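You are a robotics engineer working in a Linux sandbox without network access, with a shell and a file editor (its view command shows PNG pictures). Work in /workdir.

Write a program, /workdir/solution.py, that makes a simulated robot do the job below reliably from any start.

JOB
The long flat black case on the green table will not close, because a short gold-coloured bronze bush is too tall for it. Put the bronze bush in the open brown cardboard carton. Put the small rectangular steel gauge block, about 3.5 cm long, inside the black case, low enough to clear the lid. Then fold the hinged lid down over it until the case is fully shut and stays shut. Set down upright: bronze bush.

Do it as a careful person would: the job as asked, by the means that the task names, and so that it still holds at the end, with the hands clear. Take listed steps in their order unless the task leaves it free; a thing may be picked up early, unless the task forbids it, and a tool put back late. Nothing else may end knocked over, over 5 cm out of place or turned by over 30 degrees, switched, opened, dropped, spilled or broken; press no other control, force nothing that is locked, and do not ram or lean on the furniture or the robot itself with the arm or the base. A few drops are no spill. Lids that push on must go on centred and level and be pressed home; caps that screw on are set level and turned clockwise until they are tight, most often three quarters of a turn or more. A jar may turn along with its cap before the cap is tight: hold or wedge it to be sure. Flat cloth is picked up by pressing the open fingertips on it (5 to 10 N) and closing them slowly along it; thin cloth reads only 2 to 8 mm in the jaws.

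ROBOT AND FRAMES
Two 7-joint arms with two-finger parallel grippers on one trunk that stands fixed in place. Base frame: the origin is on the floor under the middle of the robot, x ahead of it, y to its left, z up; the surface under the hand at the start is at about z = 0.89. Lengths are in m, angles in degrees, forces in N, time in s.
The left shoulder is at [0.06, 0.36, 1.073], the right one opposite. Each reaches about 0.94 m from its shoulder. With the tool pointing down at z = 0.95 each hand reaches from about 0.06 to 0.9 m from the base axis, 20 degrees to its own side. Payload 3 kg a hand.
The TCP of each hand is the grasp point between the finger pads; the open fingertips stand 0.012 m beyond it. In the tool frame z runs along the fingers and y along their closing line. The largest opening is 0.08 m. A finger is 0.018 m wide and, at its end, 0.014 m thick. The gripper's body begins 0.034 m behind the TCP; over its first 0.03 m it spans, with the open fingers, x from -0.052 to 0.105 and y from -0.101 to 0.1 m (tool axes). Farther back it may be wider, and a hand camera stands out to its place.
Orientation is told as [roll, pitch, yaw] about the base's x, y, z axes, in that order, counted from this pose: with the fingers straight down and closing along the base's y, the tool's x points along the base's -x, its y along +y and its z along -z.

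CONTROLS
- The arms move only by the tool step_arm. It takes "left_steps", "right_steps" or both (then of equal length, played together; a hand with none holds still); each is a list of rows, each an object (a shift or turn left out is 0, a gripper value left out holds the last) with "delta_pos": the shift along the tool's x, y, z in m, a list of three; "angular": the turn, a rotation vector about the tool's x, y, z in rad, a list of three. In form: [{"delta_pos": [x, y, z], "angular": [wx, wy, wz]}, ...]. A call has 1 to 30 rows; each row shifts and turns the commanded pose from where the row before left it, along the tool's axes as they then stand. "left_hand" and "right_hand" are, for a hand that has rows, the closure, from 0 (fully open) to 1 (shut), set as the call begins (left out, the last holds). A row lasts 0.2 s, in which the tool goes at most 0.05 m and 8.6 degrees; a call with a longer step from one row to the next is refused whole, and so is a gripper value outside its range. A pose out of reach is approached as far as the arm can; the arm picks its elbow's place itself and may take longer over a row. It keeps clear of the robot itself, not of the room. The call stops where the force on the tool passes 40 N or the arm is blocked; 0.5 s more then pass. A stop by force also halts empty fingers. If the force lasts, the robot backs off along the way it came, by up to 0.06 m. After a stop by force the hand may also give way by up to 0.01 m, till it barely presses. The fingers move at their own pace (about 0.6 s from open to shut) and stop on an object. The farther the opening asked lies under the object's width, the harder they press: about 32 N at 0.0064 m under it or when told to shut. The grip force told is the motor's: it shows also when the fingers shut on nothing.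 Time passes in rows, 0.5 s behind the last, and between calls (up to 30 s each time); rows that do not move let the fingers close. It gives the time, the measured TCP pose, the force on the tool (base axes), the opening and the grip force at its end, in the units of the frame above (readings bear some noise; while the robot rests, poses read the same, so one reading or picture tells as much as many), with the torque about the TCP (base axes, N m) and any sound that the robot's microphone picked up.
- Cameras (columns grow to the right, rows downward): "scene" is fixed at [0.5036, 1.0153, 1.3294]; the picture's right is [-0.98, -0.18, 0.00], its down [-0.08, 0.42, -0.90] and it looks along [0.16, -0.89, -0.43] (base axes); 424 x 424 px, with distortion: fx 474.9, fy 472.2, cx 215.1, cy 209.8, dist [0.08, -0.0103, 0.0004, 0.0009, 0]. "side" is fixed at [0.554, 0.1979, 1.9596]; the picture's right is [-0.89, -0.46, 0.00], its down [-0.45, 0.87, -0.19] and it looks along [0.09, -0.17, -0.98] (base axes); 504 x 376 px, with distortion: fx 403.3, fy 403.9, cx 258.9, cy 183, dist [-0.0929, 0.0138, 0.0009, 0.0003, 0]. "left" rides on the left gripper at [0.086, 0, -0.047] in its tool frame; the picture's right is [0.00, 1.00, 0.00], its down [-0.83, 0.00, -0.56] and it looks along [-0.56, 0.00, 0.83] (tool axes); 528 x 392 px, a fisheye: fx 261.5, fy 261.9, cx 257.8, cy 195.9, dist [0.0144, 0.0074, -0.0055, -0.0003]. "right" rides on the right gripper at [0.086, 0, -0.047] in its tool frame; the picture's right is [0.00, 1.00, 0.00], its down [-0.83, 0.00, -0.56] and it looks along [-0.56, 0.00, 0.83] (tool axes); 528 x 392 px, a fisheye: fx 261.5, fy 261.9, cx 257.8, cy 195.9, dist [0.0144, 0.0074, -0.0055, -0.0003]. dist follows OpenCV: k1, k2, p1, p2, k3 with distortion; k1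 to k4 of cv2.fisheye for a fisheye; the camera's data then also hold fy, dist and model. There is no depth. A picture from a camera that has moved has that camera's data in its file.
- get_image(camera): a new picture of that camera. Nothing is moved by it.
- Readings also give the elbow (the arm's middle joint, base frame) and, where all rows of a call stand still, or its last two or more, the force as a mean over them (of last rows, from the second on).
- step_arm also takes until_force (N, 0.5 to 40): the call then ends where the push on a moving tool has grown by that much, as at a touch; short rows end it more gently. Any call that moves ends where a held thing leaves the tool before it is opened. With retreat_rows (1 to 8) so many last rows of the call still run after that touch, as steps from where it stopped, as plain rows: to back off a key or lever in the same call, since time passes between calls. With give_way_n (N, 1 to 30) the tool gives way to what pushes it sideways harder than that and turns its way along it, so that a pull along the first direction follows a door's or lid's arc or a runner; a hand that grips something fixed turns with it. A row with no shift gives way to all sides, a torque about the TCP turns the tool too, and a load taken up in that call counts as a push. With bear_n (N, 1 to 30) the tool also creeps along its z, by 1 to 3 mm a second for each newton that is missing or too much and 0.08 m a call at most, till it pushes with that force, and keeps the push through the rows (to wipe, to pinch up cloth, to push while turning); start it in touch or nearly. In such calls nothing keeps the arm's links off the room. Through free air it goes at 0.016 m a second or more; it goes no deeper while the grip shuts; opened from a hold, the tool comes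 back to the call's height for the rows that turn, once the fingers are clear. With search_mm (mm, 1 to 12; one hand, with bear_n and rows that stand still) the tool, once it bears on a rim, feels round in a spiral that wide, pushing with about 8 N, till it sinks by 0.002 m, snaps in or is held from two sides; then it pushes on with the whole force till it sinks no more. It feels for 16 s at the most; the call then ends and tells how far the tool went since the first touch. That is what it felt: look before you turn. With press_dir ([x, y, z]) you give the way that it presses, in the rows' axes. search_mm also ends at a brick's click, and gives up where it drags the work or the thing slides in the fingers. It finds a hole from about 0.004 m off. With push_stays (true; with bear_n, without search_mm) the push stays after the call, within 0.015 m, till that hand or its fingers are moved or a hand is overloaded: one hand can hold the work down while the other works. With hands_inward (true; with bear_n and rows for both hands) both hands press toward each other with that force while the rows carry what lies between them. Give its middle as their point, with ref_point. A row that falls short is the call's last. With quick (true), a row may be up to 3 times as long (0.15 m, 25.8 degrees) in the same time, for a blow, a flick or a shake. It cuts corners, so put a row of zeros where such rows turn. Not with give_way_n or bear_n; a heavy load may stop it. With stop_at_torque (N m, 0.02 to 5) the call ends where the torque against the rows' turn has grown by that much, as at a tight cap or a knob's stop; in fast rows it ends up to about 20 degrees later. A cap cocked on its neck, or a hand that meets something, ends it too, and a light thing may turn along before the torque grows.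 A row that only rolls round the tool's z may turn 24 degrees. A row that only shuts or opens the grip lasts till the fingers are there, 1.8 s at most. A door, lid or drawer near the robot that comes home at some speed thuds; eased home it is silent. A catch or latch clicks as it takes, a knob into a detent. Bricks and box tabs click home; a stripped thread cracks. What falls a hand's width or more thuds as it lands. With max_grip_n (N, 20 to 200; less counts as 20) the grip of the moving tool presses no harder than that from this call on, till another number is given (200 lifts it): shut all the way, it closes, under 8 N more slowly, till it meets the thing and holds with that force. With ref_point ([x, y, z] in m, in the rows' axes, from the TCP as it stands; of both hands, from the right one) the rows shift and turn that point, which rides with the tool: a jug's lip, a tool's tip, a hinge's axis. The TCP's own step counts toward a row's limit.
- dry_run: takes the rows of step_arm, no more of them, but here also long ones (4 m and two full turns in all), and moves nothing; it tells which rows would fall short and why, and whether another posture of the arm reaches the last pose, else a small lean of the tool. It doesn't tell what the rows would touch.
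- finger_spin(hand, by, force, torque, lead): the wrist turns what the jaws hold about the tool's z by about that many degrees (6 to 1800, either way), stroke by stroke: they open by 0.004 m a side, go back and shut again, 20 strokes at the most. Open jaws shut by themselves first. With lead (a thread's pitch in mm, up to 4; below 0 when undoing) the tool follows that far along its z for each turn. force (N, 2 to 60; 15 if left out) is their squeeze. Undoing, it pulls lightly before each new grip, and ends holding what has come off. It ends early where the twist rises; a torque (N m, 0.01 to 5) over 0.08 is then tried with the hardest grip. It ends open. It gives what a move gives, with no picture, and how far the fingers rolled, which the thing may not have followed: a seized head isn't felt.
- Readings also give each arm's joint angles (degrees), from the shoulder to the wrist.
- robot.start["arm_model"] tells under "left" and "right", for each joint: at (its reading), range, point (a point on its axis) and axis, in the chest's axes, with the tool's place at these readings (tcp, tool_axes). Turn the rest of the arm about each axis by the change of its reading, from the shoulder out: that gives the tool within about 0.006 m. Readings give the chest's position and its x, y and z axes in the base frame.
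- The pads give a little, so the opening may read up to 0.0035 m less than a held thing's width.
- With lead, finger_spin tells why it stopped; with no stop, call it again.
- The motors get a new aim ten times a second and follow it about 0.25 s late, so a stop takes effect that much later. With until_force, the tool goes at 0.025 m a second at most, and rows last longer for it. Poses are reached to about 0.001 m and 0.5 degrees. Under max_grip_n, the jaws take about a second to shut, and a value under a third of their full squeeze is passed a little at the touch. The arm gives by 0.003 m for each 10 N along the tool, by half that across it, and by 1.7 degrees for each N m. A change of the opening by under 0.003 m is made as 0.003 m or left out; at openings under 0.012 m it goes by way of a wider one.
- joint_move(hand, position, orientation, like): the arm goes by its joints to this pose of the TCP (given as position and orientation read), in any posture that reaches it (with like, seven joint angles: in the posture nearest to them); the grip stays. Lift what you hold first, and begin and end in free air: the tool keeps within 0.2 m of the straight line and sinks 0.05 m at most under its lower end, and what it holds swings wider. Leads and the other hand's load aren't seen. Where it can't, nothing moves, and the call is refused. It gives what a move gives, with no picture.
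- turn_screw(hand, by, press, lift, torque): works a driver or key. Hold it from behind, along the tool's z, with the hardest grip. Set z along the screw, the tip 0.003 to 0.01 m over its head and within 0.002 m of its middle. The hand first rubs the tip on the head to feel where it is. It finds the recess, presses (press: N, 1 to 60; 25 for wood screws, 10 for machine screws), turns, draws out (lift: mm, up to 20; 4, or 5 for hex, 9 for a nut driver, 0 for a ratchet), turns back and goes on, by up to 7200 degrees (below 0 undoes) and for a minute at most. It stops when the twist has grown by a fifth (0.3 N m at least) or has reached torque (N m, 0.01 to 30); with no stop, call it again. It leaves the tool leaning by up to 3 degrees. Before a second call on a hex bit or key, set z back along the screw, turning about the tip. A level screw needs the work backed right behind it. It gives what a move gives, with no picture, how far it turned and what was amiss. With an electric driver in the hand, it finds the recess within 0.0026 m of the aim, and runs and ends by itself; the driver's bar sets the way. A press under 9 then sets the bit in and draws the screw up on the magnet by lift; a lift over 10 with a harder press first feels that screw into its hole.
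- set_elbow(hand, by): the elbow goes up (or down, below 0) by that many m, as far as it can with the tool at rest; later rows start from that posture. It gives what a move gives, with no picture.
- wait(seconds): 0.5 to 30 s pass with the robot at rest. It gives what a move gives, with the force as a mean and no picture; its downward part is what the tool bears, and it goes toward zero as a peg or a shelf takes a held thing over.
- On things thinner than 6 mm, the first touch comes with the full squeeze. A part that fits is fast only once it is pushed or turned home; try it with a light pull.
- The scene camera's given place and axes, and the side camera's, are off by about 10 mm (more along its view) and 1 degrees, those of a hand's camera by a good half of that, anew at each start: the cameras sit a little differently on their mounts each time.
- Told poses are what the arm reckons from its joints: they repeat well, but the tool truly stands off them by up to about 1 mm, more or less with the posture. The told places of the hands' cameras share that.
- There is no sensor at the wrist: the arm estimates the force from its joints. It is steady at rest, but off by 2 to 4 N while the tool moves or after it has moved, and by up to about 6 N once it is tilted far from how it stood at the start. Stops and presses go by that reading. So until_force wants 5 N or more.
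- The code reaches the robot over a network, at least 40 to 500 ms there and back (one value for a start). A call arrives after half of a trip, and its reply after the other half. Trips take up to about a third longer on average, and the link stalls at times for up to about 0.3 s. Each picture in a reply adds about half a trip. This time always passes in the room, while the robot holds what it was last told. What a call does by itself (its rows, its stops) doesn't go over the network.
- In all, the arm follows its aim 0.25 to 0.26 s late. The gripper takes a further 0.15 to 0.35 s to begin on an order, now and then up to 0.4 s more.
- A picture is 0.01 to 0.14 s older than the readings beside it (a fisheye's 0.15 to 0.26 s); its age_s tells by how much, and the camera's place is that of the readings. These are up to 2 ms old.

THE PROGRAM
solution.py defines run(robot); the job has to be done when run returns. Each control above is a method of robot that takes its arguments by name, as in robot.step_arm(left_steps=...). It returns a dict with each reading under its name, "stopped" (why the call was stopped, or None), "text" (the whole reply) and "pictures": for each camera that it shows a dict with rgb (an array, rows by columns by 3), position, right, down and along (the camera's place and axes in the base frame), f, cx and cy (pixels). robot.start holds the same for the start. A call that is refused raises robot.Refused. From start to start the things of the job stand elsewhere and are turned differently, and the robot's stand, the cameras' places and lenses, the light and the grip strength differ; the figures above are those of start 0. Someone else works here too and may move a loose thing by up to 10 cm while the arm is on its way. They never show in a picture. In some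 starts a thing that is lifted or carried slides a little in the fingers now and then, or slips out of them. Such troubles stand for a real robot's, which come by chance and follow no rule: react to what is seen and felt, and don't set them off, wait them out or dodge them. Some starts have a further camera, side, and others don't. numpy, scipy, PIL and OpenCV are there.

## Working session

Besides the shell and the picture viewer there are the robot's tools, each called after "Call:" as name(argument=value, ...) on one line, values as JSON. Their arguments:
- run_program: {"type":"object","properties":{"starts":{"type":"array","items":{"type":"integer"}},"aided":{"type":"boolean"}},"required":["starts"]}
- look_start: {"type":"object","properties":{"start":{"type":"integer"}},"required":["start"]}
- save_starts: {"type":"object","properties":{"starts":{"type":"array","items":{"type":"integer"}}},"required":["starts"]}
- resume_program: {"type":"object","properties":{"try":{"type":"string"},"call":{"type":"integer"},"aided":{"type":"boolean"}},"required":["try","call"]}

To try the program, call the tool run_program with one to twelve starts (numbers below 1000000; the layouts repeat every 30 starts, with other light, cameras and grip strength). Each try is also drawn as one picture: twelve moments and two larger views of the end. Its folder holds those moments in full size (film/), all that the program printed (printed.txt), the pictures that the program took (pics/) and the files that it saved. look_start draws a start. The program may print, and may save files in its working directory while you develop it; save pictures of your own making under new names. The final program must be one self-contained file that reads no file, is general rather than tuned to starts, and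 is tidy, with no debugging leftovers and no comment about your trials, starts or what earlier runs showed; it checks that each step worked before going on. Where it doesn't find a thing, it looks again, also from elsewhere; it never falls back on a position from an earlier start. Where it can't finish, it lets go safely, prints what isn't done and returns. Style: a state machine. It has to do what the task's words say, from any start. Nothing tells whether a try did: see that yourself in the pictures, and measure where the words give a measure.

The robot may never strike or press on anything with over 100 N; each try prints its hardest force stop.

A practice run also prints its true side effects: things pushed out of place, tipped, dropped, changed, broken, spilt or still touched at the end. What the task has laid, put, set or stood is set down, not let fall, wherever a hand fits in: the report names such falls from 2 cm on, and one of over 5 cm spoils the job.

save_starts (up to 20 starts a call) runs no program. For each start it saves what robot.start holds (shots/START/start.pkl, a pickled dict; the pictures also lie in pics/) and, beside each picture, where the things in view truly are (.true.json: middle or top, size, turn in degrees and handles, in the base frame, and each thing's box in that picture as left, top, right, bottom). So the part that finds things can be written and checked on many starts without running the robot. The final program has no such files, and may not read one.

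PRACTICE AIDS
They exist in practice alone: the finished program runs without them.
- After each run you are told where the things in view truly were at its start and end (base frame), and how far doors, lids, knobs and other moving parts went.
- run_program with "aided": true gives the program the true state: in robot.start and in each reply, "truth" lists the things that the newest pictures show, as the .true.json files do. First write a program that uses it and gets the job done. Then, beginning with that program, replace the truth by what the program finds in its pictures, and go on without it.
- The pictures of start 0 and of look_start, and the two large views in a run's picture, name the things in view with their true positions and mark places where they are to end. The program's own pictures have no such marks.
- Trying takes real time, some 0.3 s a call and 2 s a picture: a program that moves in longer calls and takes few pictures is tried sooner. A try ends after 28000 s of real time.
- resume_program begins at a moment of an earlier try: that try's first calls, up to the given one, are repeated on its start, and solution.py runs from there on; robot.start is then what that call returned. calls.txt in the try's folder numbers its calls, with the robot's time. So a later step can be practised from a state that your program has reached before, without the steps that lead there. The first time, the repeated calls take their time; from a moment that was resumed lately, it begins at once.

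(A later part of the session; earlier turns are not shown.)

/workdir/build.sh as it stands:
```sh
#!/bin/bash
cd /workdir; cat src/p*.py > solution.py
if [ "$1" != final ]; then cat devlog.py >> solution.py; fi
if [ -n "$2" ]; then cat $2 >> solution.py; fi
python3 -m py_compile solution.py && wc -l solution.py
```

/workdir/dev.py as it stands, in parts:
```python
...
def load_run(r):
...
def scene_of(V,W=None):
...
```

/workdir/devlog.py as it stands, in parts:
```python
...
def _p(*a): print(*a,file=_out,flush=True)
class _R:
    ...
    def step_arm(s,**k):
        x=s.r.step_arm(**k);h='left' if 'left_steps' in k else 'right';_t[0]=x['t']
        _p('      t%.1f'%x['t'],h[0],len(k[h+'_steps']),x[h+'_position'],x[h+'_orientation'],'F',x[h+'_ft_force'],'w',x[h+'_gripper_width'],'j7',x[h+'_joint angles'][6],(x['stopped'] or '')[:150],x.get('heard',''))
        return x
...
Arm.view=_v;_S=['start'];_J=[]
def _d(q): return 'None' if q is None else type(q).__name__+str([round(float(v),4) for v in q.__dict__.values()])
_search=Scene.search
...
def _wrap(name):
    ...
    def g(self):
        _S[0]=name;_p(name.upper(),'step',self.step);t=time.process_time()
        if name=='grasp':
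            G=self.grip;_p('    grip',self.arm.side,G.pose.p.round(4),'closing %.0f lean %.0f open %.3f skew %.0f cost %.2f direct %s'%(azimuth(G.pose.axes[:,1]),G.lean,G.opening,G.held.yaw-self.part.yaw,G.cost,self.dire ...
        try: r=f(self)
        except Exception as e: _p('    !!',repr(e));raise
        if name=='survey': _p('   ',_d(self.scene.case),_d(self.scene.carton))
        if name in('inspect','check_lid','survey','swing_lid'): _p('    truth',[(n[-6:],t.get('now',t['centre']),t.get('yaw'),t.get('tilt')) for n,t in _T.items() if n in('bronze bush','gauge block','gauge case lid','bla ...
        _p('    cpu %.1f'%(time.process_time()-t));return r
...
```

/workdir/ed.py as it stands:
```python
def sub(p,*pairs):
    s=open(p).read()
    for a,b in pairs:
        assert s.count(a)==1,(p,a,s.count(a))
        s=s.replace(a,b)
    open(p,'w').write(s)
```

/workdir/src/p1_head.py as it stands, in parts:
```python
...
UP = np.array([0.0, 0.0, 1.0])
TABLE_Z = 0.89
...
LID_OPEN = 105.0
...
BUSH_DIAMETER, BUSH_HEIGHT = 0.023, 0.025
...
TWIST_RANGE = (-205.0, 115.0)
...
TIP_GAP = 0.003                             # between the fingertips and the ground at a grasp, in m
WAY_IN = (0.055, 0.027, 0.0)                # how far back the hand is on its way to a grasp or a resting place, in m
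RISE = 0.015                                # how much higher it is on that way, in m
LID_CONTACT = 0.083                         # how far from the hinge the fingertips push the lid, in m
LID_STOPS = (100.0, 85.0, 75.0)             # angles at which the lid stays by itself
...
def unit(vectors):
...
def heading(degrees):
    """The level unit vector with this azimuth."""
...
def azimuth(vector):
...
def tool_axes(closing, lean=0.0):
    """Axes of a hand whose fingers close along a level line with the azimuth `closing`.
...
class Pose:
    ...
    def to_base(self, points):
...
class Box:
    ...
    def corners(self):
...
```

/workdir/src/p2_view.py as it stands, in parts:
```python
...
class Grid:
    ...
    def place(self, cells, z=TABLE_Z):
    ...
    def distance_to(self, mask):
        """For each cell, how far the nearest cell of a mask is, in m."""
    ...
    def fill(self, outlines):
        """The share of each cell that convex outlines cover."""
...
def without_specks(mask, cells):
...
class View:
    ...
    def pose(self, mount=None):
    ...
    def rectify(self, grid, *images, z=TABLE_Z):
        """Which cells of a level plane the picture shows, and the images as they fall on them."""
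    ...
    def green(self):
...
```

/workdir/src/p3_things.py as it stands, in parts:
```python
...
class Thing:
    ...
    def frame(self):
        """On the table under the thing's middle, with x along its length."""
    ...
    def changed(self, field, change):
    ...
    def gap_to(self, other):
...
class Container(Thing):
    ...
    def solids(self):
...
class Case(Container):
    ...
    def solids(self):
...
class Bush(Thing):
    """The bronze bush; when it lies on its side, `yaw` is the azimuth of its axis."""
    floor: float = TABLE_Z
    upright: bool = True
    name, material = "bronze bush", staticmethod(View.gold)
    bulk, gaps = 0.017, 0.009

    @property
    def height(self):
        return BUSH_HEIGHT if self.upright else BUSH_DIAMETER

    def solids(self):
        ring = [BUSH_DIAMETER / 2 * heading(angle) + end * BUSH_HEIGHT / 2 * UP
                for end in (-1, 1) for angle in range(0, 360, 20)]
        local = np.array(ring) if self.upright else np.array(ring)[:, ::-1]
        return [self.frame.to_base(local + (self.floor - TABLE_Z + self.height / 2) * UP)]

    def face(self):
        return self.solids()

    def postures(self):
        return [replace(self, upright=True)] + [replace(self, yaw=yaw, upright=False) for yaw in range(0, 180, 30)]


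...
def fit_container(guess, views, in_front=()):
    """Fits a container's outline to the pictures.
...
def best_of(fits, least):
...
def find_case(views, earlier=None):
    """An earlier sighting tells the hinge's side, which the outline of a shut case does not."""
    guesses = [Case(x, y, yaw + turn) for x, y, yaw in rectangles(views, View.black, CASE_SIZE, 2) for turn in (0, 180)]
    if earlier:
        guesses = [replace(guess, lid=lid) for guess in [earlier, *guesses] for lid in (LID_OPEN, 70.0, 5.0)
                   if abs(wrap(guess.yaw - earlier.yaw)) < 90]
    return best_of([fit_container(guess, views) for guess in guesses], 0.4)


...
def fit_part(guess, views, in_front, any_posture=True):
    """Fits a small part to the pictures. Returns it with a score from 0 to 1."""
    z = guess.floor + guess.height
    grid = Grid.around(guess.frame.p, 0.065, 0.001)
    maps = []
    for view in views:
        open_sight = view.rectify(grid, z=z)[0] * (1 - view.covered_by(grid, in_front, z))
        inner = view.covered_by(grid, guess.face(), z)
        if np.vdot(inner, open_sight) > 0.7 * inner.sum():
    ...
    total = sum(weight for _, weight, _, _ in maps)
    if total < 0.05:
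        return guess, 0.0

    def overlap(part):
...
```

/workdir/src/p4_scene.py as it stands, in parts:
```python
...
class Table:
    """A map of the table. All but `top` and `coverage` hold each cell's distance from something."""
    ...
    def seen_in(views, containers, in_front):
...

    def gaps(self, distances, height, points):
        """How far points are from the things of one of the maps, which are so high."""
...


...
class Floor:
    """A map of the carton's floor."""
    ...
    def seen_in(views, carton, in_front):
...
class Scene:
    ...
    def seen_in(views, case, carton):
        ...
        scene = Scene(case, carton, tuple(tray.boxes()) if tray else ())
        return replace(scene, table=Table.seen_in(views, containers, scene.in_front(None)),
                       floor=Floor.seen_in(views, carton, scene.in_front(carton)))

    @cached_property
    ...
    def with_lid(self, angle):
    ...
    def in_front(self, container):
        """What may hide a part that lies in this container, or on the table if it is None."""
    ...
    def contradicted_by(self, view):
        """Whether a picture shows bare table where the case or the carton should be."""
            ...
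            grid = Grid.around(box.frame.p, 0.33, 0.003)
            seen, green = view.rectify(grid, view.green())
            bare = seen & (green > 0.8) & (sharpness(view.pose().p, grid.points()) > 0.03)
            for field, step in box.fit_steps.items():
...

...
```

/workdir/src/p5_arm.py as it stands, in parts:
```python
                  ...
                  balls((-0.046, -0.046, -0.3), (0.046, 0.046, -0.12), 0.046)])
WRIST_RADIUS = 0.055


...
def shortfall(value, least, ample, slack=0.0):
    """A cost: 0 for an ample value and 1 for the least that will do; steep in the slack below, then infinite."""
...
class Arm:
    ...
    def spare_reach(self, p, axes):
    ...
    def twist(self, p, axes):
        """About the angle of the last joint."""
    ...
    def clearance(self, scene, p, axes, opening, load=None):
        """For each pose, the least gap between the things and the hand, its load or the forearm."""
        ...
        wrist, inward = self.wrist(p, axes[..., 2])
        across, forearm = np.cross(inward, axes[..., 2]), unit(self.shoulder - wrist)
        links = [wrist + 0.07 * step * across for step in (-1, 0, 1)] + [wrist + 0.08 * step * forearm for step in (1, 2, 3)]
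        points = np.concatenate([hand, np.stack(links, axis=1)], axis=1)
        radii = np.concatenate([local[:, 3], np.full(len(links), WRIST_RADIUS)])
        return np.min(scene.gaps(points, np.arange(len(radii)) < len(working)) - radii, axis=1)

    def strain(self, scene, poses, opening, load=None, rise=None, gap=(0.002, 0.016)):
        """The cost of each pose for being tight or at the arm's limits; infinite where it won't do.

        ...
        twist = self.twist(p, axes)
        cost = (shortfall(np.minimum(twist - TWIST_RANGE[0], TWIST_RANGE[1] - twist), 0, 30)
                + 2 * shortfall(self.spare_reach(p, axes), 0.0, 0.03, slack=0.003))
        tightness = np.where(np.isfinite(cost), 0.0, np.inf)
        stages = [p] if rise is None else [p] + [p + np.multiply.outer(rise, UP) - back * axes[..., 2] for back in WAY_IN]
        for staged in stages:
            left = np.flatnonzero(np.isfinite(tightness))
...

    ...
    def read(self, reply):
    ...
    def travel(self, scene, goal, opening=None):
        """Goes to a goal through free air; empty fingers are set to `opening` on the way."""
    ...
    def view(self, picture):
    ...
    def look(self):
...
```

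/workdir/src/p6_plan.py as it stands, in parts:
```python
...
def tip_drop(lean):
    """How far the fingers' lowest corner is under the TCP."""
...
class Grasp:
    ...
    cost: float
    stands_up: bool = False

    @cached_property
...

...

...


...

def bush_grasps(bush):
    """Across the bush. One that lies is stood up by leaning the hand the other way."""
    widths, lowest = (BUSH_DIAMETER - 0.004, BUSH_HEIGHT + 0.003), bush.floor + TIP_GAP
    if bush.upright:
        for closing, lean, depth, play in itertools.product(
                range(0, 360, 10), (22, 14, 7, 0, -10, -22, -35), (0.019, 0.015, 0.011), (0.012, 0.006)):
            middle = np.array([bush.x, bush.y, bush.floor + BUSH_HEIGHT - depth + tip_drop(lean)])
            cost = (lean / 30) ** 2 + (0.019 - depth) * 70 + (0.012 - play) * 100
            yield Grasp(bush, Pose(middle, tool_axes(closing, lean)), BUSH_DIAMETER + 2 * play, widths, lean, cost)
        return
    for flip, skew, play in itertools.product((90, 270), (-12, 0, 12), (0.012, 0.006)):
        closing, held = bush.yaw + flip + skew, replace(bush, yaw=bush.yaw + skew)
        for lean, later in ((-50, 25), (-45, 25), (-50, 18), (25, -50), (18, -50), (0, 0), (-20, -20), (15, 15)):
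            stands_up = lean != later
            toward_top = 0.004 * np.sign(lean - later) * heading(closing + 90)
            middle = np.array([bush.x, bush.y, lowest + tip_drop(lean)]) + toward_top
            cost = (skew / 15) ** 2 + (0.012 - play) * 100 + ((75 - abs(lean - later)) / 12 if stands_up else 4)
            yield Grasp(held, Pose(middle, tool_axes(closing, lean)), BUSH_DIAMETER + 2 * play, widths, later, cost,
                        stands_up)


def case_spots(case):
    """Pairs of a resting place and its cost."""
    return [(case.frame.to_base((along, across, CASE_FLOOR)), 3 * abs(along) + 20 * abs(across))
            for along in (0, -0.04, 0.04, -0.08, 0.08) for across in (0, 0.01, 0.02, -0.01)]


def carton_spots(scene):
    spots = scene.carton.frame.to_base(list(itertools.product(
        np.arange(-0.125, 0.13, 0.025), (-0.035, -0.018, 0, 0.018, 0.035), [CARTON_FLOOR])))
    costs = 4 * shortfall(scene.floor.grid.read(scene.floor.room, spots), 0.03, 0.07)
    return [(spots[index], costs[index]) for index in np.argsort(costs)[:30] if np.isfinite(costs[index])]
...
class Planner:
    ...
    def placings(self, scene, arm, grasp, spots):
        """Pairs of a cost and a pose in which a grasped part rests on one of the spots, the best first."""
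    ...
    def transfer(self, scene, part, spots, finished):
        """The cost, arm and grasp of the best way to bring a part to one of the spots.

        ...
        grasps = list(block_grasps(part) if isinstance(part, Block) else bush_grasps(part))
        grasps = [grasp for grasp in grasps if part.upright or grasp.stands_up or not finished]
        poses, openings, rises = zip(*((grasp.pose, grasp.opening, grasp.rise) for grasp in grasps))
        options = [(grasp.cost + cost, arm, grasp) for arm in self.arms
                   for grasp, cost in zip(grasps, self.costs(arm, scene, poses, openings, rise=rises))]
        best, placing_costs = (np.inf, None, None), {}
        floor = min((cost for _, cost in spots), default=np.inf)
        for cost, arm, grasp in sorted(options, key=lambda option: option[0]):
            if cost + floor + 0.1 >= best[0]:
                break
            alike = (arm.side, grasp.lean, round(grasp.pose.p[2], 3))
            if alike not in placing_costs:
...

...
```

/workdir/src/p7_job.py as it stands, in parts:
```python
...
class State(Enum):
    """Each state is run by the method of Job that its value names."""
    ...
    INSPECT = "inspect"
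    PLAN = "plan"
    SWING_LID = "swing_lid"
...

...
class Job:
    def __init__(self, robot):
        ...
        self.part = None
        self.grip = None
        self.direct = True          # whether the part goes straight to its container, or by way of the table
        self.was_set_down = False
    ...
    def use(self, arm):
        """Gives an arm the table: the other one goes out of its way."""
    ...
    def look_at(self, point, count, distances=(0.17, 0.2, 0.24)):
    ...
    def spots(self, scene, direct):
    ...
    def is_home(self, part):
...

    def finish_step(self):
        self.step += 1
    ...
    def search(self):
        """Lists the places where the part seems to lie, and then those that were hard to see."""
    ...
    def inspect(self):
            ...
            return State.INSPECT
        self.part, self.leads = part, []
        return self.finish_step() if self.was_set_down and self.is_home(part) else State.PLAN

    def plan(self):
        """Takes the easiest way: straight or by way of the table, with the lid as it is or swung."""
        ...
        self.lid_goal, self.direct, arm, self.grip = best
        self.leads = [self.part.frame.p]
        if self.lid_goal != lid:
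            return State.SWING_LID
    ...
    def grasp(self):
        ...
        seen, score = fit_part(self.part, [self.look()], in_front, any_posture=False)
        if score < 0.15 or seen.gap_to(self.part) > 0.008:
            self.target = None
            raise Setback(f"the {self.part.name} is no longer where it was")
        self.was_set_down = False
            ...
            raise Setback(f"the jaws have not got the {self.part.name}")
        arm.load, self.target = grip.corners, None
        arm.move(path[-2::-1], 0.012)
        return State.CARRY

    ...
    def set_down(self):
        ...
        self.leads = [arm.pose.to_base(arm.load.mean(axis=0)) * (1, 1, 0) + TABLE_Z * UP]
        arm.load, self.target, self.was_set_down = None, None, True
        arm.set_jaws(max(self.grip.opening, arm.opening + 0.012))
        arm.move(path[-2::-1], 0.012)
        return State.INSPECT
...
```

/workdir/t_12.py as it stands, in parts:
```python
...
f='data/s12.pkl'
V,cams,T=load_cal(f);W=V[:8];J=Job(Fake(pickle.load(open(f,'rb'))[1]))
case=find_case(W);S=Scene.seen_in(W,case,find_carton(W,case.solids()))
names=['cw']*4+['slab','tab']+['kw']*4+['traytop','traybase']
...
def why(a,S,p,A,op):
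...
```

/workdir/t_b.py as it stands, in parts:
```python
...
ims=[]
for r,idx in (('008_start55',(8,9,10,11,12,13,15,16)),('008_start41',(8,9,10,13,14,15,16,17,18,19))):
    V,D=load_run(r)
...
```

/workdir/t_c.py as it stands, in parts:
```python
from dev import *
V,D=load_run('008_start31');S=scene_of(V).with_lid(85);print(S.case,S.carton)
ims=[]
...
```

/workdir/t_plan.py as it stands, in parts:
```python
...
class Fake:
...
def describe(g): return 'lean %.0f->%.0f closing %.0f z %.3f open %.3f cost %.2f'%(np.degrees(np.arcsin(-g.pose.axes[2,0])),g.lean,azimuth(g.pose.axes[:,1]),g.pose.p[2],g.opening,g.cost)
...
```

View /workdir/pics/a.png

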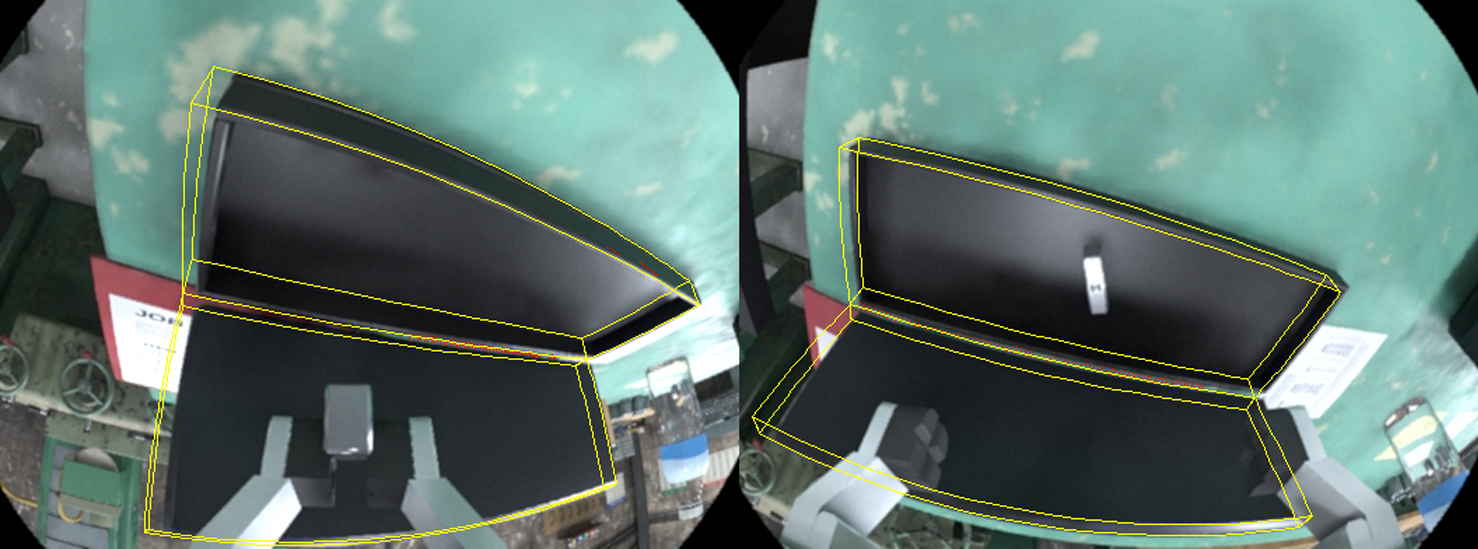

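```bash
cd /workdir && cat > t_18.py <<'E'
from t_12 import *
V,D=load_run('008_start48');S0=scene_of(V);J=Job(Fake(D['start']));print(S0.case,S0.carton,S0.furniture[0].corners()[:,:2].round(3).tolist()[::2])
for lid in (105,):
  S=S0.with_lid(lid)
  for a in J.arms:
    res=[]
    for lean in (-53,-50,-47,-44,-40,-35,-28,25,18):
        for c in range(0,360,4):
            A=tool_axes(c,lean)
            p=np.array([0.900,0.025,TABLE_Z+TIP_GAP+tip_drop(lean)])-0.004*heading(azimuth(A[:,2]))
            r=a.spare_reach(p,A)
            if r>-0.004: res.append((a.clearance(S,p[None],A[None],0.048)[0],r,lean,c,p,A))
    for g,r,lean,c,p,A in sorted(res,key=lambda x:-x[0])[:6]: print(lid,a.side,lean,c,'reach %.0f tw %.0f'%(r*1e3,a.twist(p,A)),why(a,S,p,A,.048))
E
sed -i 's/^f=.data.s12.*/if __name__=="__main__":\n f="data\/s12.pkl"/; s/^V,cams,T=load_cal/ V,cams,T=load_cal/; s/^case=find_case/ case=find_case/' t_12.py; python3 t_18.py
```

```text
Case(x=np.float64(0.6585000000000001), y=np.float64(-0.06750000000000006), yaw=np.float64(2.4375), lid=np.float64(97.125)) Carton(x=np.float64(0.6945000000000001), y=np.float64(0.15700000000000003), yaw=np.float64(3.0)) [[0.927, 0.608], [1.327, 0.6], [0.915, -0.002], [1.315, -0.01]]
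105 right -47 268 reach -3 tw -137 kw -13 @[-0.0, -0.07, -0.082]; all -13 @[-0.0, -0.07, -0.082]; slab -12 @[-0.189, 0.178, -0.376]; kw -12 @[0.009, -0.09, -0.046]
105 right -50 264 reach -4 tw -129 kw -14 @[-0.009, -0.054, -0.046]; all -14 @[-0.009, -0.054, -0.046]; kw -14 @[0.009, -0.072, -0.046]; slab -11 @[-0.164, 0.202, -0.375]
105 right -53 264 reach -1 tw -126 all -14 @[0.009, -0.09, -0.046]; kw -14 @[0.009, -0.09, -0.046]; kw -14 @[-0.009, -0.054, -0.046]; slab -11 @[-0.149, 0.204, -0.382]
105 right -44 276 reach -2 tw -150 slab -15 @[-0.173, 0.1, -0.322]; all -15 @[-0.173, 0.1, -0.322]; kw -15 @[0.0, -0.07, -0.082]; kw -2 @[0.009, -0.072, -0.046]
105 right -50 268 reach -0 tw -134 kw -15 @[0.0, -0.07, -0.082]; all -15 @[0.0, -0.07, -0.082]; slab -13 @[-0.175, 0.18, -0.384]; kw -10 @[0.009, -0.09, -0.046]
105 right -47 272 reach -1 tw -142 kw -16 @[-0.0, -0.07, -0.082]; all -16 @[-0.0, -0.07, -0.082]; slab -14 @[-0.199, 0.154, -0.383]; kw -5 @[0.009, -0.09, -0.046]
105 left -35 248 reach 9 tw -180 all -7 @[0.009, -0.09, -0.046]; traytop -7 @[0.009, -0.09, -0.046]; kw -7 @[0.0, -0.07, -0.082]; kw -5 @[-0.009, -0.054, -0.046]
105 left -35 276 reach -2 tw -143 all -8 @[0.009, -0.072, -0.046]; kw -8 @[0.009, -0.072, -0.046]; kw -7 @[0.009, -0.054, -0.046]; traytop +14 @[0.084, -0.005, -0.054]
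105 left -35 252 reach 9 tw -175 all -10 @[-0.009, -0.054, -0.046]; kw -10 @[-0.009, -0.054, -0.046]; kw -9 @[-0.009, -0.054, -0.046]; traytop -1 @[0.009, -0.09, -0.046]
105 left -40 272 reach 9 tw -145 all -10 @[0.009, -0.09, -0.046]; kw -10 @[0.009, -0.09, -0.046]; kw -10 @[0.0, -0.07, -0.082]; traytop +17 @[0.084, -0.005, -0.054]
105 left -40 276 reach 6 tw -140 kw -11 @[0.0, -0.07, -0.082]; all -11 @[0.0, -0.07, -0.082]; kw -5 @[0.009, -0.072, -0.046]; traytop +17 @[0.084, -0.005, -0.054]
105 left -40 244 reach 17 tw -187 all -11 @[0.0, -0.07, -0.082]; kw -11 @[0.0, -0.07, -0.082]; traytop -10 @[0.009, -0.09, -0.046]; kw -9 @[0.0, -0.023, -0.082]
```

View /workdir/runs/008_start48/film.png

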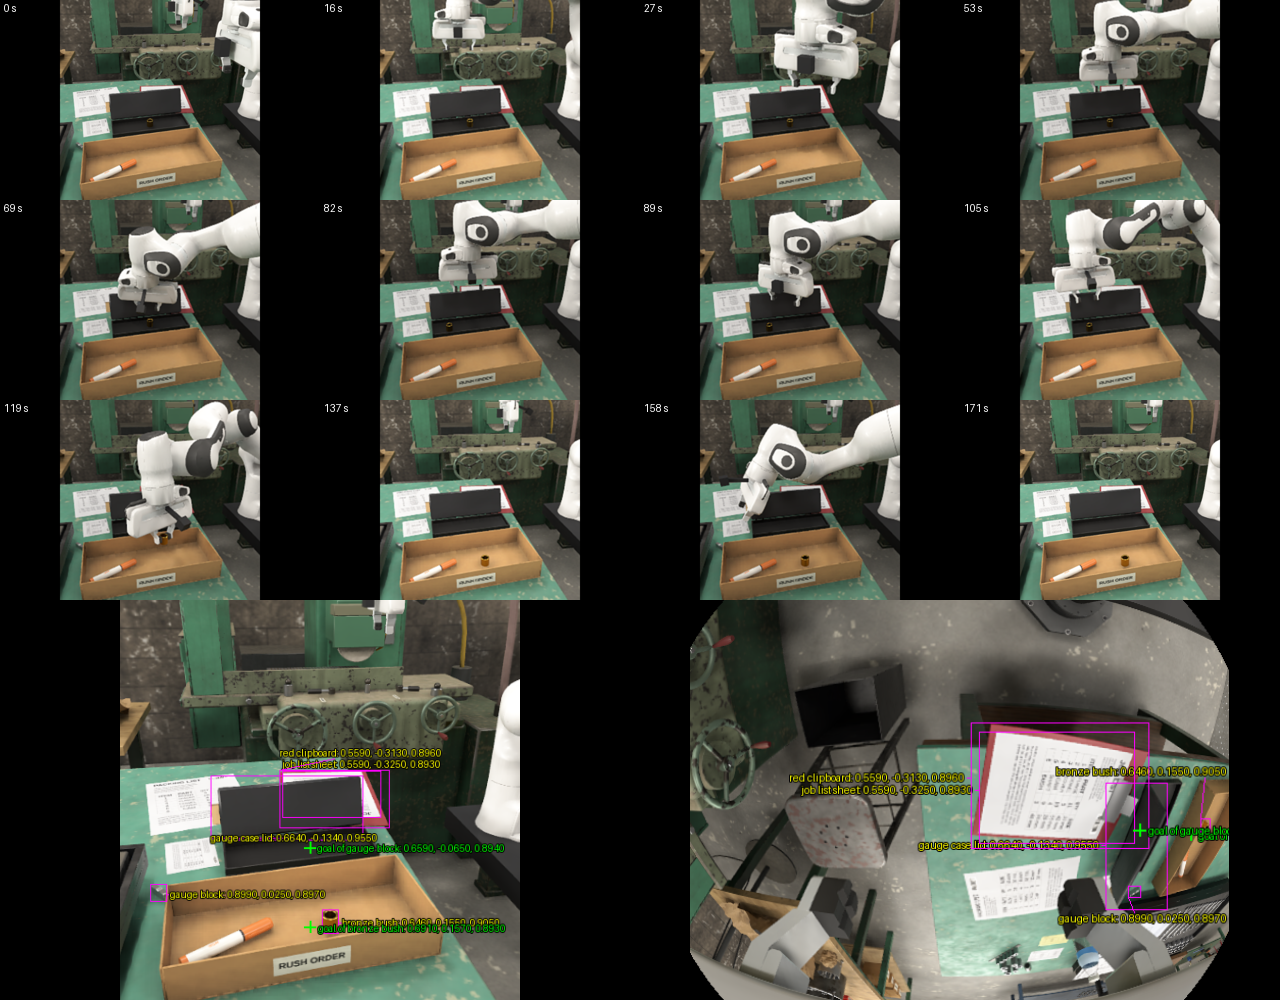

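```bash
cd /workdir && python3 - <<'E'
from ed import sub
# things
sub('src/p3_things.py',('''    """The bronze bush; when it lies on its side, `yaw` is the azimuth of its axis."""
    floor: float = TABLE_Z
    upright: bool = True
''','''    """The bronze bush. When it lies on its side, `yaw` is the azimuth of its axis.

    `top` is 1 if its top end is where the axis points, -1 if it is the other end, and 0 if that is not known.
    """
    floor: float = TABLE_Z
    standing: bool = True
    top: int = 0
'''),
('''        return BUSH_HEIGHT if self.upright else BUSH_DIAMETER
''','''        return BUSH_HEIGHT if self.standing else BUSH_DIAMETER

    @property
    def axis(self):
        return UP if self.standing else heading(self.yaw)

    @property
    def upright(self):
        return self.standing and self.top > 0
'''),
("np.array(ring) if self.upright else","np.array(ring) if self.standing else"),
("[replace(self, upright=True)] + [replace(self, yaw=yaw, upright=False)","[replace(self, standing=True)] + [replace(self, yaw=yaw, standing=False)"),
('''Returns it with a score from 0 to 1."""
    z = guess.floor''','''Returns it with a score from 0 to 1, or -1 if they don't show its place."""
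    z = guess.floor'''),
("        return guess, 0.0\n","        return guess, -1.0\n"),
('''    return best_of([fit_container(guess, views) for guess in guesses], 0.4)
''','''    case, expected = best_of([fit_container(guess, views) for guess in guesses], 0.4), earlier.lid if earlier else LID_OPEN
    return replace(case, lid=expected) if case and abs(case.lid - expected) < 11 else case
'''),
('''    """An earlier sighting tells the hinge's side, which the outline of a shut case does not."""''',
'''    """An earlier sighting tells the hinge's side, which the outline of a shut case does not.

    The outline tells the lid's angle only roughly, so the expected angle is kept if it agrees with that.
    """'''))
# scene
sub('src/p4_scene.py',("seen, green = view.rectify(grid, view.green())\n            bare = seen & (green > 0.8)","seen, green = view.rectify(grid, without_specks(view.green() > 0.8, 4))\n            bare = seen & (green > 0.5)"),
('''    def gaps(self, distances, height, points):''','''    def with_part(self, part):
        distances = self.grid.distance_to(self.grid.fill(part.solids()) > 0)
        return replace(self, room=np.minimum(self.room, distances), small_things=np.minimum(self.small_things, distances))

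    def gaps(self, distances, height, points):'''),
('''        return replace(scene, table=Table.seen_in(views, containers, scene.in_front(None)),
                       floor=Floor.seen_in(views, carton, scene.in_front(carton)))
''','''        scene = replace(scene, table=Table.seen_in(views, containers, scene.in_front(None)),
                        floor=Floor.seen_in(views, carton, scene.in_front(carton)))
        block = best_of(scene.search(Block, views), 0.5)
        return replace(scene, table=scene.table.with_part(block)) if block else scene
'''))
# arm
sub('src/p5_arm.py',('''WRIST_RADIUS = 0.055
''','''# The wrist and the forearm: balls so far up the forearm and so far to the side on which the wrist bulges.
FOREARM = ((0.0, 0.0), (0.0, 0.075), (0.08, 0.0), (0.08, 0.06), (0.16, 0.02), (0.24, 0.0))
FOREARM_RADIUS = 0.055
'''),
('''        across, forearm = np.cross(inward, axes[..., 2]), unit(self.shoulder - wrist)
        links = [wrist + 0.07 * step * across for step in (-1, 0, 1)] + [wrist + 0.08 * step * forearm for step in (1, 2, 3)]
''','''        bulge, forearm = self.sign * np.cross(axes[..., 2], inward), unit(unit(self.shoulder - wrist) + 0.14 * UP)
        links = [wrist + along * forearm + aside * bulge for along, aside in FOREARM]
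'''),("WRIST_RADIUS)])","FOREARM_RADIUS)])"),
('''        cost = (shortfall(np.minimum(twist - TWIST_RANGE[0], TWIST_RANGE[1] - twist), 0, 30)
                + 2 * shortfall(self.spare_reach(p, axes), 0.0, 0.03, slack=0.003))
        tightness = np.where(np.isfinite(cost), 0.0, np.inf)
        stages = [p] if rise is None else [p] + [p + np.multiply.outer(rise, UP) - back * axes[..., 2] for back in WAY_IN]
''','''        stages = [p] + [p + np.multiply.outer(rise, UP) - back * axes[..., 2] for back in WAY_IN if rise is not None]
        cost = (shortfall(np.minimum(twist - TWIST_RANGE[0], TWIST_RANGE[1] - twist), 0, 30)
                + 2 * shortfall(self.spare_reach(np.array(stages), axes).min(axis=0), 0.0, 0.03, slack=0.003))
        tightness = np.where(np.isfinite(cost), 0.0, np.inf)
'''))
# plan
s=open('src/p6_plan.py').read()
a=s.index('def bush_grasps');b=s.index('def case_spots')
s=s[:a]+'''def bush_grasps(bush):
    """Across the bush. A hand that then leans the other way stands a lying bush up, or lays a standing one down.

    So a bush that is upside down takes two such moves.
    """
    widths, plays = (BUSH_DIAMETER - 0.004, BUSH_HEIGHT + 0.003), (0.012, 0.006)
    delay = 0 if bush.upright else 5
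    if bush.standing:
        lines = [(closing, 0) for closing in range(0, 360, 10)]
        for (closing, _), lean, depth, play in itertools.product(
                lines, (22, 14, 7, 0, -10, -22, -35), (0.019, 0.015, 0.011), plays):
            middle = np.array([bush.x, bush.y, bush.floor + BUSH_HEIGHT - depth + tip_drop(lean)])
            cost = (lean / 30) ** 2 + 70 * (0.019 - depth) + 100 * (plays[0] - play) + delay
            yield Grasp(bush, Pose(middle, tool_axes(closing, lean)), BUSH_DIAMETER + 2 * play, widths, lean, cost,
                        bush.upright)
        leans = () if bush.upright else QUARTER_TURNS
    else:
        lines = [(bush.yaw + side + skew, skew) for side in (90, 270) for skew in (-12, 0, 12)]
        leans = QUARTER_TURNS + ((0, 0), (-20, -20), (15, 15))
    for (closing, skew), (lean, later), play in itertools.product(lines, leans, plays):
        axes, held = tool_axes(closing, lean), replace(bush, yaw=bush.yaw + skew)
        top_rise = bush.top * (tool_axes(closing, later) @ axes.T @ held.axis)[2]
        if not bush.standing and top_rise < -0.5:
            continue
        middle = bush.frame.p + (bush.floor - TABLE_Z + bush.height / 2) * UP + 0.003 * (lean < -30) * axes[:, 0]
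        middle += axes[:, 2] * (bush.floor + TIP_GAP + tip_drop(lean) - middle[2]) / axes[2, 2]
        cost = (skew / 15) ** 2 + 100 * (plays[0] - play) + ((75 - abs(lean - later)) / 12 if lean != later else delay)
        yield Grasp(held, Pose(middle, axes), BUSH_DIAMETER + 2 * play, widths, later, cost, top_rise > 0.5)


'''+s[b:]
open('src/p6_plan.py','w').write(s)
sub('src/p6_plan.py',("    stands_up: bool = False\n","    rights: bool = True     # whether the part then stands the right way up\n"),
("if part.upright or grasp.stands_up or not finished]","if grasp.rights or not finished]"),
("alike = (arm.side, grasp.lean, round(grasp.pose.p[2], 3))","alike = (arm.side, grasp.lean, round(grasp.pose.p[2], 3), round(grasp.pose.axes[2, 0], 2))"))
sub('src/p1_head.py',('''LID_CONTACT =''','''QUARTER_TURNS = ((-50, 25), (-45, 25), (-50, 18), (25, -50), (25, -45), (18, -50))  # the hand's lean before and after
LID_CONTACT ='''))
# job
sub('src/p7_job.py',('''    PLAN = "plan"''','''    TELL_ENDS = "tell_ends"
    PLAN = "plan"'''),
('''        self.grip = None
''','''        self.doubted = None         # the part as it was last thought to be gone
        self.top_end = UP           # where the bush's top points; zero after a fall
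        self.grip = None
'''),
('''        self.part, self.leads = part, []
        return self.finish_step() if self.was_set_down and self.is_home(part) else State.PLAN
''','''        self.leads = [part.frame.p]
        self.part = replace(part, top=round(self.top_end @ part.axis)) if self.kind is Bush else part
        return self.take_stock()

    def tell_ends(self):
        """Finds out whether a bush that has fallen, and now stands, has its top or its bottom up."""
        views = self.look_at(self.part.frame.p + 0.028 * UP, 4, (0.1, 0.115, 0.13))
        self.part = replace(self.part, top=1 if shows_top(self.part, views) else -1)
        self.top_end = self.part.top * UP
        return self.take_stock()
'''),
('''    def finish_step(self):''','''    def take_stock(self):
        """The state that follows on a sighting of the part."""
        if self.kind is Bush and self.part.standing and not self.part.top:
            return State.TELL_ENDS
        return self.finish_step() if self.was_set_down and self.is_home(self.part) else State.PLAN

    def finish_step(self):'''),
('''        self.leads = [self.part.frame.p]
        if self.lid_goal''','''        if self.lid_goal'''),
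('''        if score < 0.15 or seen.gap_to(self.part) > 0.008:
            self.target = None
''','''        found_again = self.doubted and self.doubted.gap_to(self.part) < 0.004
        if score >= 0 and not found_again and (score < 0.15 or seen.gap_to(self.part) > 0.008):
            self.target, self.doubted = None, self.part
'''),
('''        arm.load, self.target = grip.corners, None
''','''        arm.load, self.target = grip.corners, None
        self.top_in_hand, self.top_end = self.top_end @ arm.pose.axes, np.zeros(3)
'''),
('''        arm.load, self.target, self.was_set_down = None, None, True
''','''        arm.load, self.target, self.was_set_down = None, None, True
        self.top_end = arm.pose.axes @ self.top_in_hand
'''),
('''        self.top_end = UP           # where the bush's top points; zero after a fall
''','''        self.top_end = UP           # where the top of the resting bush points; zero if that is not known
        self.top_in_hand = None     # the same for the held bush, in the tool frame
'''))
sub('t_12.py',("WRIST_RADIUS","FOREARM_RADIUS"))
sub('devlog.py',("[round(float(v),4) for v in q.__dict__.values()]","[round(float(v),4) for v in q.__dict__.values()]"),("""'j7',x[h+'_joint angles'][6],""","""'j7',x[h+'_joint angles'][6],'el%.2f'%x[h+'_elbow'][2],"""),("(x['stopped'] or '')[:150]","(x['stopped'] or '')[:70]"),("'closing %.0f lean %.0f open","'closing %.0f lean %.0f->%.0f open"),("G.lean,G.opening","np.degrees(np.arcsin(-G.pose.axes[2,0])),G.lean,G.opening"))
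E
cat > exp2.py <<'E'

# experiment: picture the top, turn the bush over, picture the bottom
def shows_top(bush,views): return _T['bronze bush']['tilt']<90
def _pics(J):
    _S[0]='ends';_p('ENDS',_T['bronze bush']['tilt'])
    J.look_at(J.part.frame.p+0.028*UP,4,(0.1,0.115,0.13))
    c=J.part.frame.p+0.028*UP
    for closing,lean in ((0,14),(60,0),(120,10),(200,5)):
        A=tool_axes(closing,lean);P=Pose(c+0.04*UP,A)
        for a in sorted(J.arms,key=lambda a:a is not J.arm):
            if np.isfinite(a.strain(J.scene,[P],0.08,gap=(0.012,0.03))[0]):
                J.use(a);a.travel(J.scene,P,0.08);J.look();break
_ts=Job.take_stock;_N=[0]
def _take(self):
    if self.part.standing:
        if _N[0]==0:
            _pics(self);_N[0]=1;self.top_end=-UP;self.part=replace(self.part,top=-1)
        elif self.part.top>0:
            _pics(self);return State.END
    return _ts(self)
Job.take_stock=_take
_sp=Job.spots
Job.spots=lambda self,scene,direct: [] if direct else _sp(self,scene,direct)
E
python3 t_c.py; python3 t_plan.py | grep -v '^        ' ; python3 t_18.py; ./build.sh dev exp2.py
```

```text
Case(x=np.float64(0.6545000000000001), y=np.float64(-0.06700000000000006), yaw=np.float64(3.0), lid=85) Carton(x=np.float64(0.7485), y=np.float64(0.4595000000000001), yaw=np.float64(75.0))
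21 0.001251
21 0.0
30 0.0010530000000000001
30 0.0
data/s0.pkl
Case(x=np.float64(0.6585000000000001), y=np.float64(-0.06750000000000006), yaw=np.float64(2.4375), lid=105.0) Carton(x=np.float64(0.6945000000000001), y=np.float64(0.15700000000000003), yaw=np.float64(3.0)) [[0.927, 0.608], [1.327, 0.6], [0.915, -0.002], [1.315, -0.01]]
105 right -47 268 reach -3 tw -137 kw -13 @[-0.0, -0.07, -0.082]; all -13 @[-0.0, -0.07, -0.082]; kw -12 @[0.009, -0.09, -0.046]; slab +0 @[-0.116, 0.151, -0.332]
105 right -50 264 reach -4 tw -129 kw -14 @[-0.009, -0.054, -0.046]; all -14 @[-0.009, -0.054, -0.046]; kw -14 @[0.009, -0.072, -0.046]; slab +3 @[-0.094, 0.168, -0.331]
105 right -53 264 reach -1 tw -126 all -14 @[0.009, -0.09, -0.046]; kw -14 @[0.009, -0.09, -0.046]; kw -14 @[-0.009, -0.054, -0.046]; slab -1 @[-0.082, 0.169, -0.334]
105 right -44 276 reach -2 tw -150 kw -15 @[0.0, -0.07, -0.082]; all -15 @[0.0, -0.07, -0.082]; slab -12 @[-0.086, 0.123, -0.272]; kw -2 @[0.009, -0.072, -0.046]
105 right -50 268 reach -0 tw -134 kw -15 @[0.0, -0.07, -0.082]; all -15 @[0.0, -0.07, -0.082]; kw -10 @[0.009, -0.09, -0.046]; slab -5 @[-0.104, 0.153, -0.336]
105 right -47 272 reach -1 tw -142 kw -16 @[-0.0, -0.07, -0.082]; all -16 @[-0.0, -0.07, -0.082]; slab -7 @[-0.067, 0.134, -0.272]; kw -5 @[0.009, -0.09, -0.046]
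105 left -35 248 reach 9 tw -180 all -7 @[0.009, -0.09, -0.046]; traytop -7 @[0.009, -0.09, -0.046]; kw -7 @[0.0, -0.07, -0.082]; kw -5 @[-0.009, -0.054, -0.046]
105 left -35 276 reach -2 tw -143 all -8 @[0.009, -0.072, -0.046]; kw -8 @[0.009, -0.072, -0.046]; kw -7 @[0.009, -0.054, -0.046]; traytop +14 @[0.084, -0.005, -0.054]
105 left -35 252 reach 9 tw -175 all -10 @[-0.009, -0.054, -0.046]; kw -10 @[-0.009, -0.054, -0.046]; kw -9 @[-0.009, -0.054, -0.046]; traytop -1 @[0.009, -0.09, -0.046]
105 left -40 272 reach 9 tw -145 all -10 @[0.009, -0.09, -0.046]; kw -10 @[0.009, -0.09, -0.046]; kw -10 @[0.0, -0.07, -0.082]; traytop +17 @[0.084, -0.005, -0.054]
105 left -40 276 reach 6 tw -140 kw -11 @[0.0, -0.07, -0.082]; all -11 @[0.0, -0.07, -0.082]; kw -5 @[0.009, -0.072, -0.046]; traytop +17 @[0.084, -0.005, -0.054]
105 left -40 244 reach 17 tw -187 all -11 @[0.0, -0.07, -0.082]; kw -11 @[0.0, -0.07, -0.082]; traytop -10 @[0.009, -0.09, -0.046]; kw -9 @[0.0, -0.023, -0.082]
1715 solution.pyTraceback (most recent call last):
  File "/workdir/t_plan.py", line 12, in <module>
    J.part=J.scene.search(J.kind,W)[0][0];t=time.time();st=J.plan()
                                                           ~~~~~~^^
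  File "<string>", line 1507, in plan
  File "<string>", line 1262, in transfer
ValueError: not enough values to unpack (expected 3, got 0)
```

```bash
cd /workdir && python3 - <<'E'
from ed import sub
sub('src/p6_plan.py',('''        poses, openings, rises =''','''        best, placing_costs = (np.inf, None, None), {}
        if not grasps:
            return best
        poses, openings, rises ='''),('''rise=rises))]
        best, placing_costs = (np.inf, None, None), {}
''','''rise=rises))]
'''))
sub('t_plan.py',("J.part=J.scene.search(J.kind,W)[0][0];","J.part=J.scene.search(J.kind,W)[0][0];J.part=replace(J.part,top=1) if J.step==0 else J.part;"))
E
python3 t_plan.py | grep -v '^        ' 
cat > t_flip.py <<'E'
from t_plan import *
V,D=load_run('008_start31');S=scene_of(V).with_lid(85);print([int(S.contradicted_by(V[i])) for i in (20,21,28,29,30,37,38)],[int(replace(S,case=S.case.changed('y',d)).contradicted_by(V[i])) for d in (-.03,.03) for i in (20,21,28,29,30,37,38)])
for r in ('008_start41','008_start48','008_start46'):
  V,D=load_run(r);S=scene_of(V);J=Job(Fake(D['start']));J.scene=S;J.use=lambda a:setattr(J,'arm',a);print(r)
  part=Bush(S.case.x,S.case.y,0,S.case.floor,True,-1);top=-UP
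  for k in range(4):
    J.part=part;t=time.time();st=J.plan()
    if st is State.END: break
    S2=S.with_lid(J.lid_goal);c,a,g=J.planner.transfer(S2,part,J.spots(S2,J.direct),J.direct);P=J.planner.placings(S2,a,g,J.spots(S2,J.direct))[0][1]
    top=P.axes@g.pose.axes.T@top;cen=P.to_base(g.corners.mean(0))
    print('  ',st.name,J.direct,a.side,describe(g),'total %.1f %.1fs'%(c,time.time()-t),'centre in tool',g.corners.mean(0).round(4),'-> at',cen.round(3),'tipgap %.4f'%(P.p[2]-tip_drop(g.lean)-TABLE_Z),'top',top.round(2))
    if J.direct: break
    part=Bush(cen[0],cen[1],azimuth(top),TABLE_Z,abs(top[2])>.7,1);top=part.axis
E
python3 t_flip.py;./build.sh dev exp2.py
```

```text
data/s0.pkl
   GRASP direct True lid 105 left lean 0->0 closing 20 z 0.920 open 0.047 cost 0.56 total 0.88 7.7s skew 0
   GRASP direct True lid 105 left lean -28->-28 closing -94 z 0.908 open 0.045 cost 1.03 total 2.09 1.2s skew 16
   lid right [ 0.662 -0.183  0.981] -177.00000000000003
data/s1.pkl
   GRASP direct True lid 105 left lean 0->0 closing 20 z 0.920 open 0.047 cost 0.56 total 1.09 7.7s skew 0
   SWING_LID direct True lid 85 right lean 25->25 closing 162 z 0.908 open 0.051 cost 1.51 total 2.02 5.5s skew 24
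   lid right [ 0.663 -0.183  0.981] -177.75
data/s11.pkl
   GRASP direct True lid 105 right lean 0->0 closing -20 z 0.920 open 0.047 cost 0.56 total 0.99 6.4s skew 0
   GRASP direct True lid 105 right lean 0->0 closing 30 z 0.905 open 0.031 cost 0.00 total 0.22 3.2s skew 0
   lid right [ 0.34  -0.6    0.981] 137.62500000000003
data/s12.pkl
   GRASP direct True lid 105 left lean 14->14 closing 0 z 0.914 open 0.047 cost 0.22 total 0.73 6.2s skew 0
   GRASP direct True lid 105 left lean -50->-50 closing -85 z 0.908 open 0.058 cost 2.82 total 8.79 1.3s skew 0
   lid right [ 0.66  -0.133  0.981] -177.375
data/s16.pkl
   GRASP direct True lid 105 left lean 14->14 closing 0 z 0.914 open 0.047 cost 0.22 total 1.43 5.1s skew 0
   GRASP direct True lid 105 right lean -47->-47 closing -26 z 0.908 open 0.062 cost 4.07 total 6.40 3.2s skew 40
   lid right [ 0.715 -0.184  0.981] -177.75
data/s7.pkl
   GRASP direct True lid 105 left lean 0->0 closing 20 z 0.920 open 0.047 cost 0.56 total 0.85 7.7s skew 0
   GRASP direct True lid 105 right lean -35->-35 closing 7 z 0.908 open 0.031 cost 0.60 total 2.80 1.8s skew 0
   lid right [ 0.667 -0.183  0.981] -177.00000000000003
[0, 0, 0, 0, 0, 0, 0] [1, 0, 0, 1, 0, 1, 0, 0, 1, 1, 1, 1, 1, 1]
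008_start41
   GRASP False right lean 25->-45 closing -10 z 0.912 open 0.047 cost 0.42 total 0.7 2.7s centre in tool [-0.     -0.      0.0057] -> at [ 0.52  -0.38   0.905] tipgap 0.0043 top [-0.47  0.81 -0.34]
   GRASP True right lean -45->25 closing -150 z 0.908 open 0.047 cost 0.42 total 1.7 2.3s centre in tool [-0.003  0.     0.006] -> at [ 0.791 -0.136  0.909] tipgap 0.0082 top [-0.04  0.34  0.94]
008_start48
   GRASP False left lean 25->-45 closing -30 z 0.912 open 0.047 cost 0.42 total 1.0 3.2s centre in tool [-0.      0.      0.0057] -> at [0.64  0.38  0.905] tipgap 0.0043 top [-0.52 -0.78 -0.34]
   GRASP True left lean -45->25 closing -34 z 0.908 open 0.047 cost 0.42 total 1.3 1.5s centre in tool [-0.003  0.     0.006] -> at [0.644 0.172 0.909] tipgap 0.0082 top [ 0.01 -0.34  0.94]
008_start46
   GRASP False left lean 25->-45 closing 0 z 0.912 open 0.047 cost 0.42 total 0.6 2.7s centre in tool [-0.      0.      0.0057] -> at [0.68  0.1   0.905] tipgap 0.0041 top [ 0.16  0.93 -0.34]
   GRASP True left lean -45->25 closing 158 z 0.908 open 0.047 cost 1.06 total 4.3 0.9s centre in tool [-0.003 -0.     0.006] -> at [0.72  0.379 0.909] tipgap 0.0082 top [0.3  0.25 0.92]
1717 solution.py
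```

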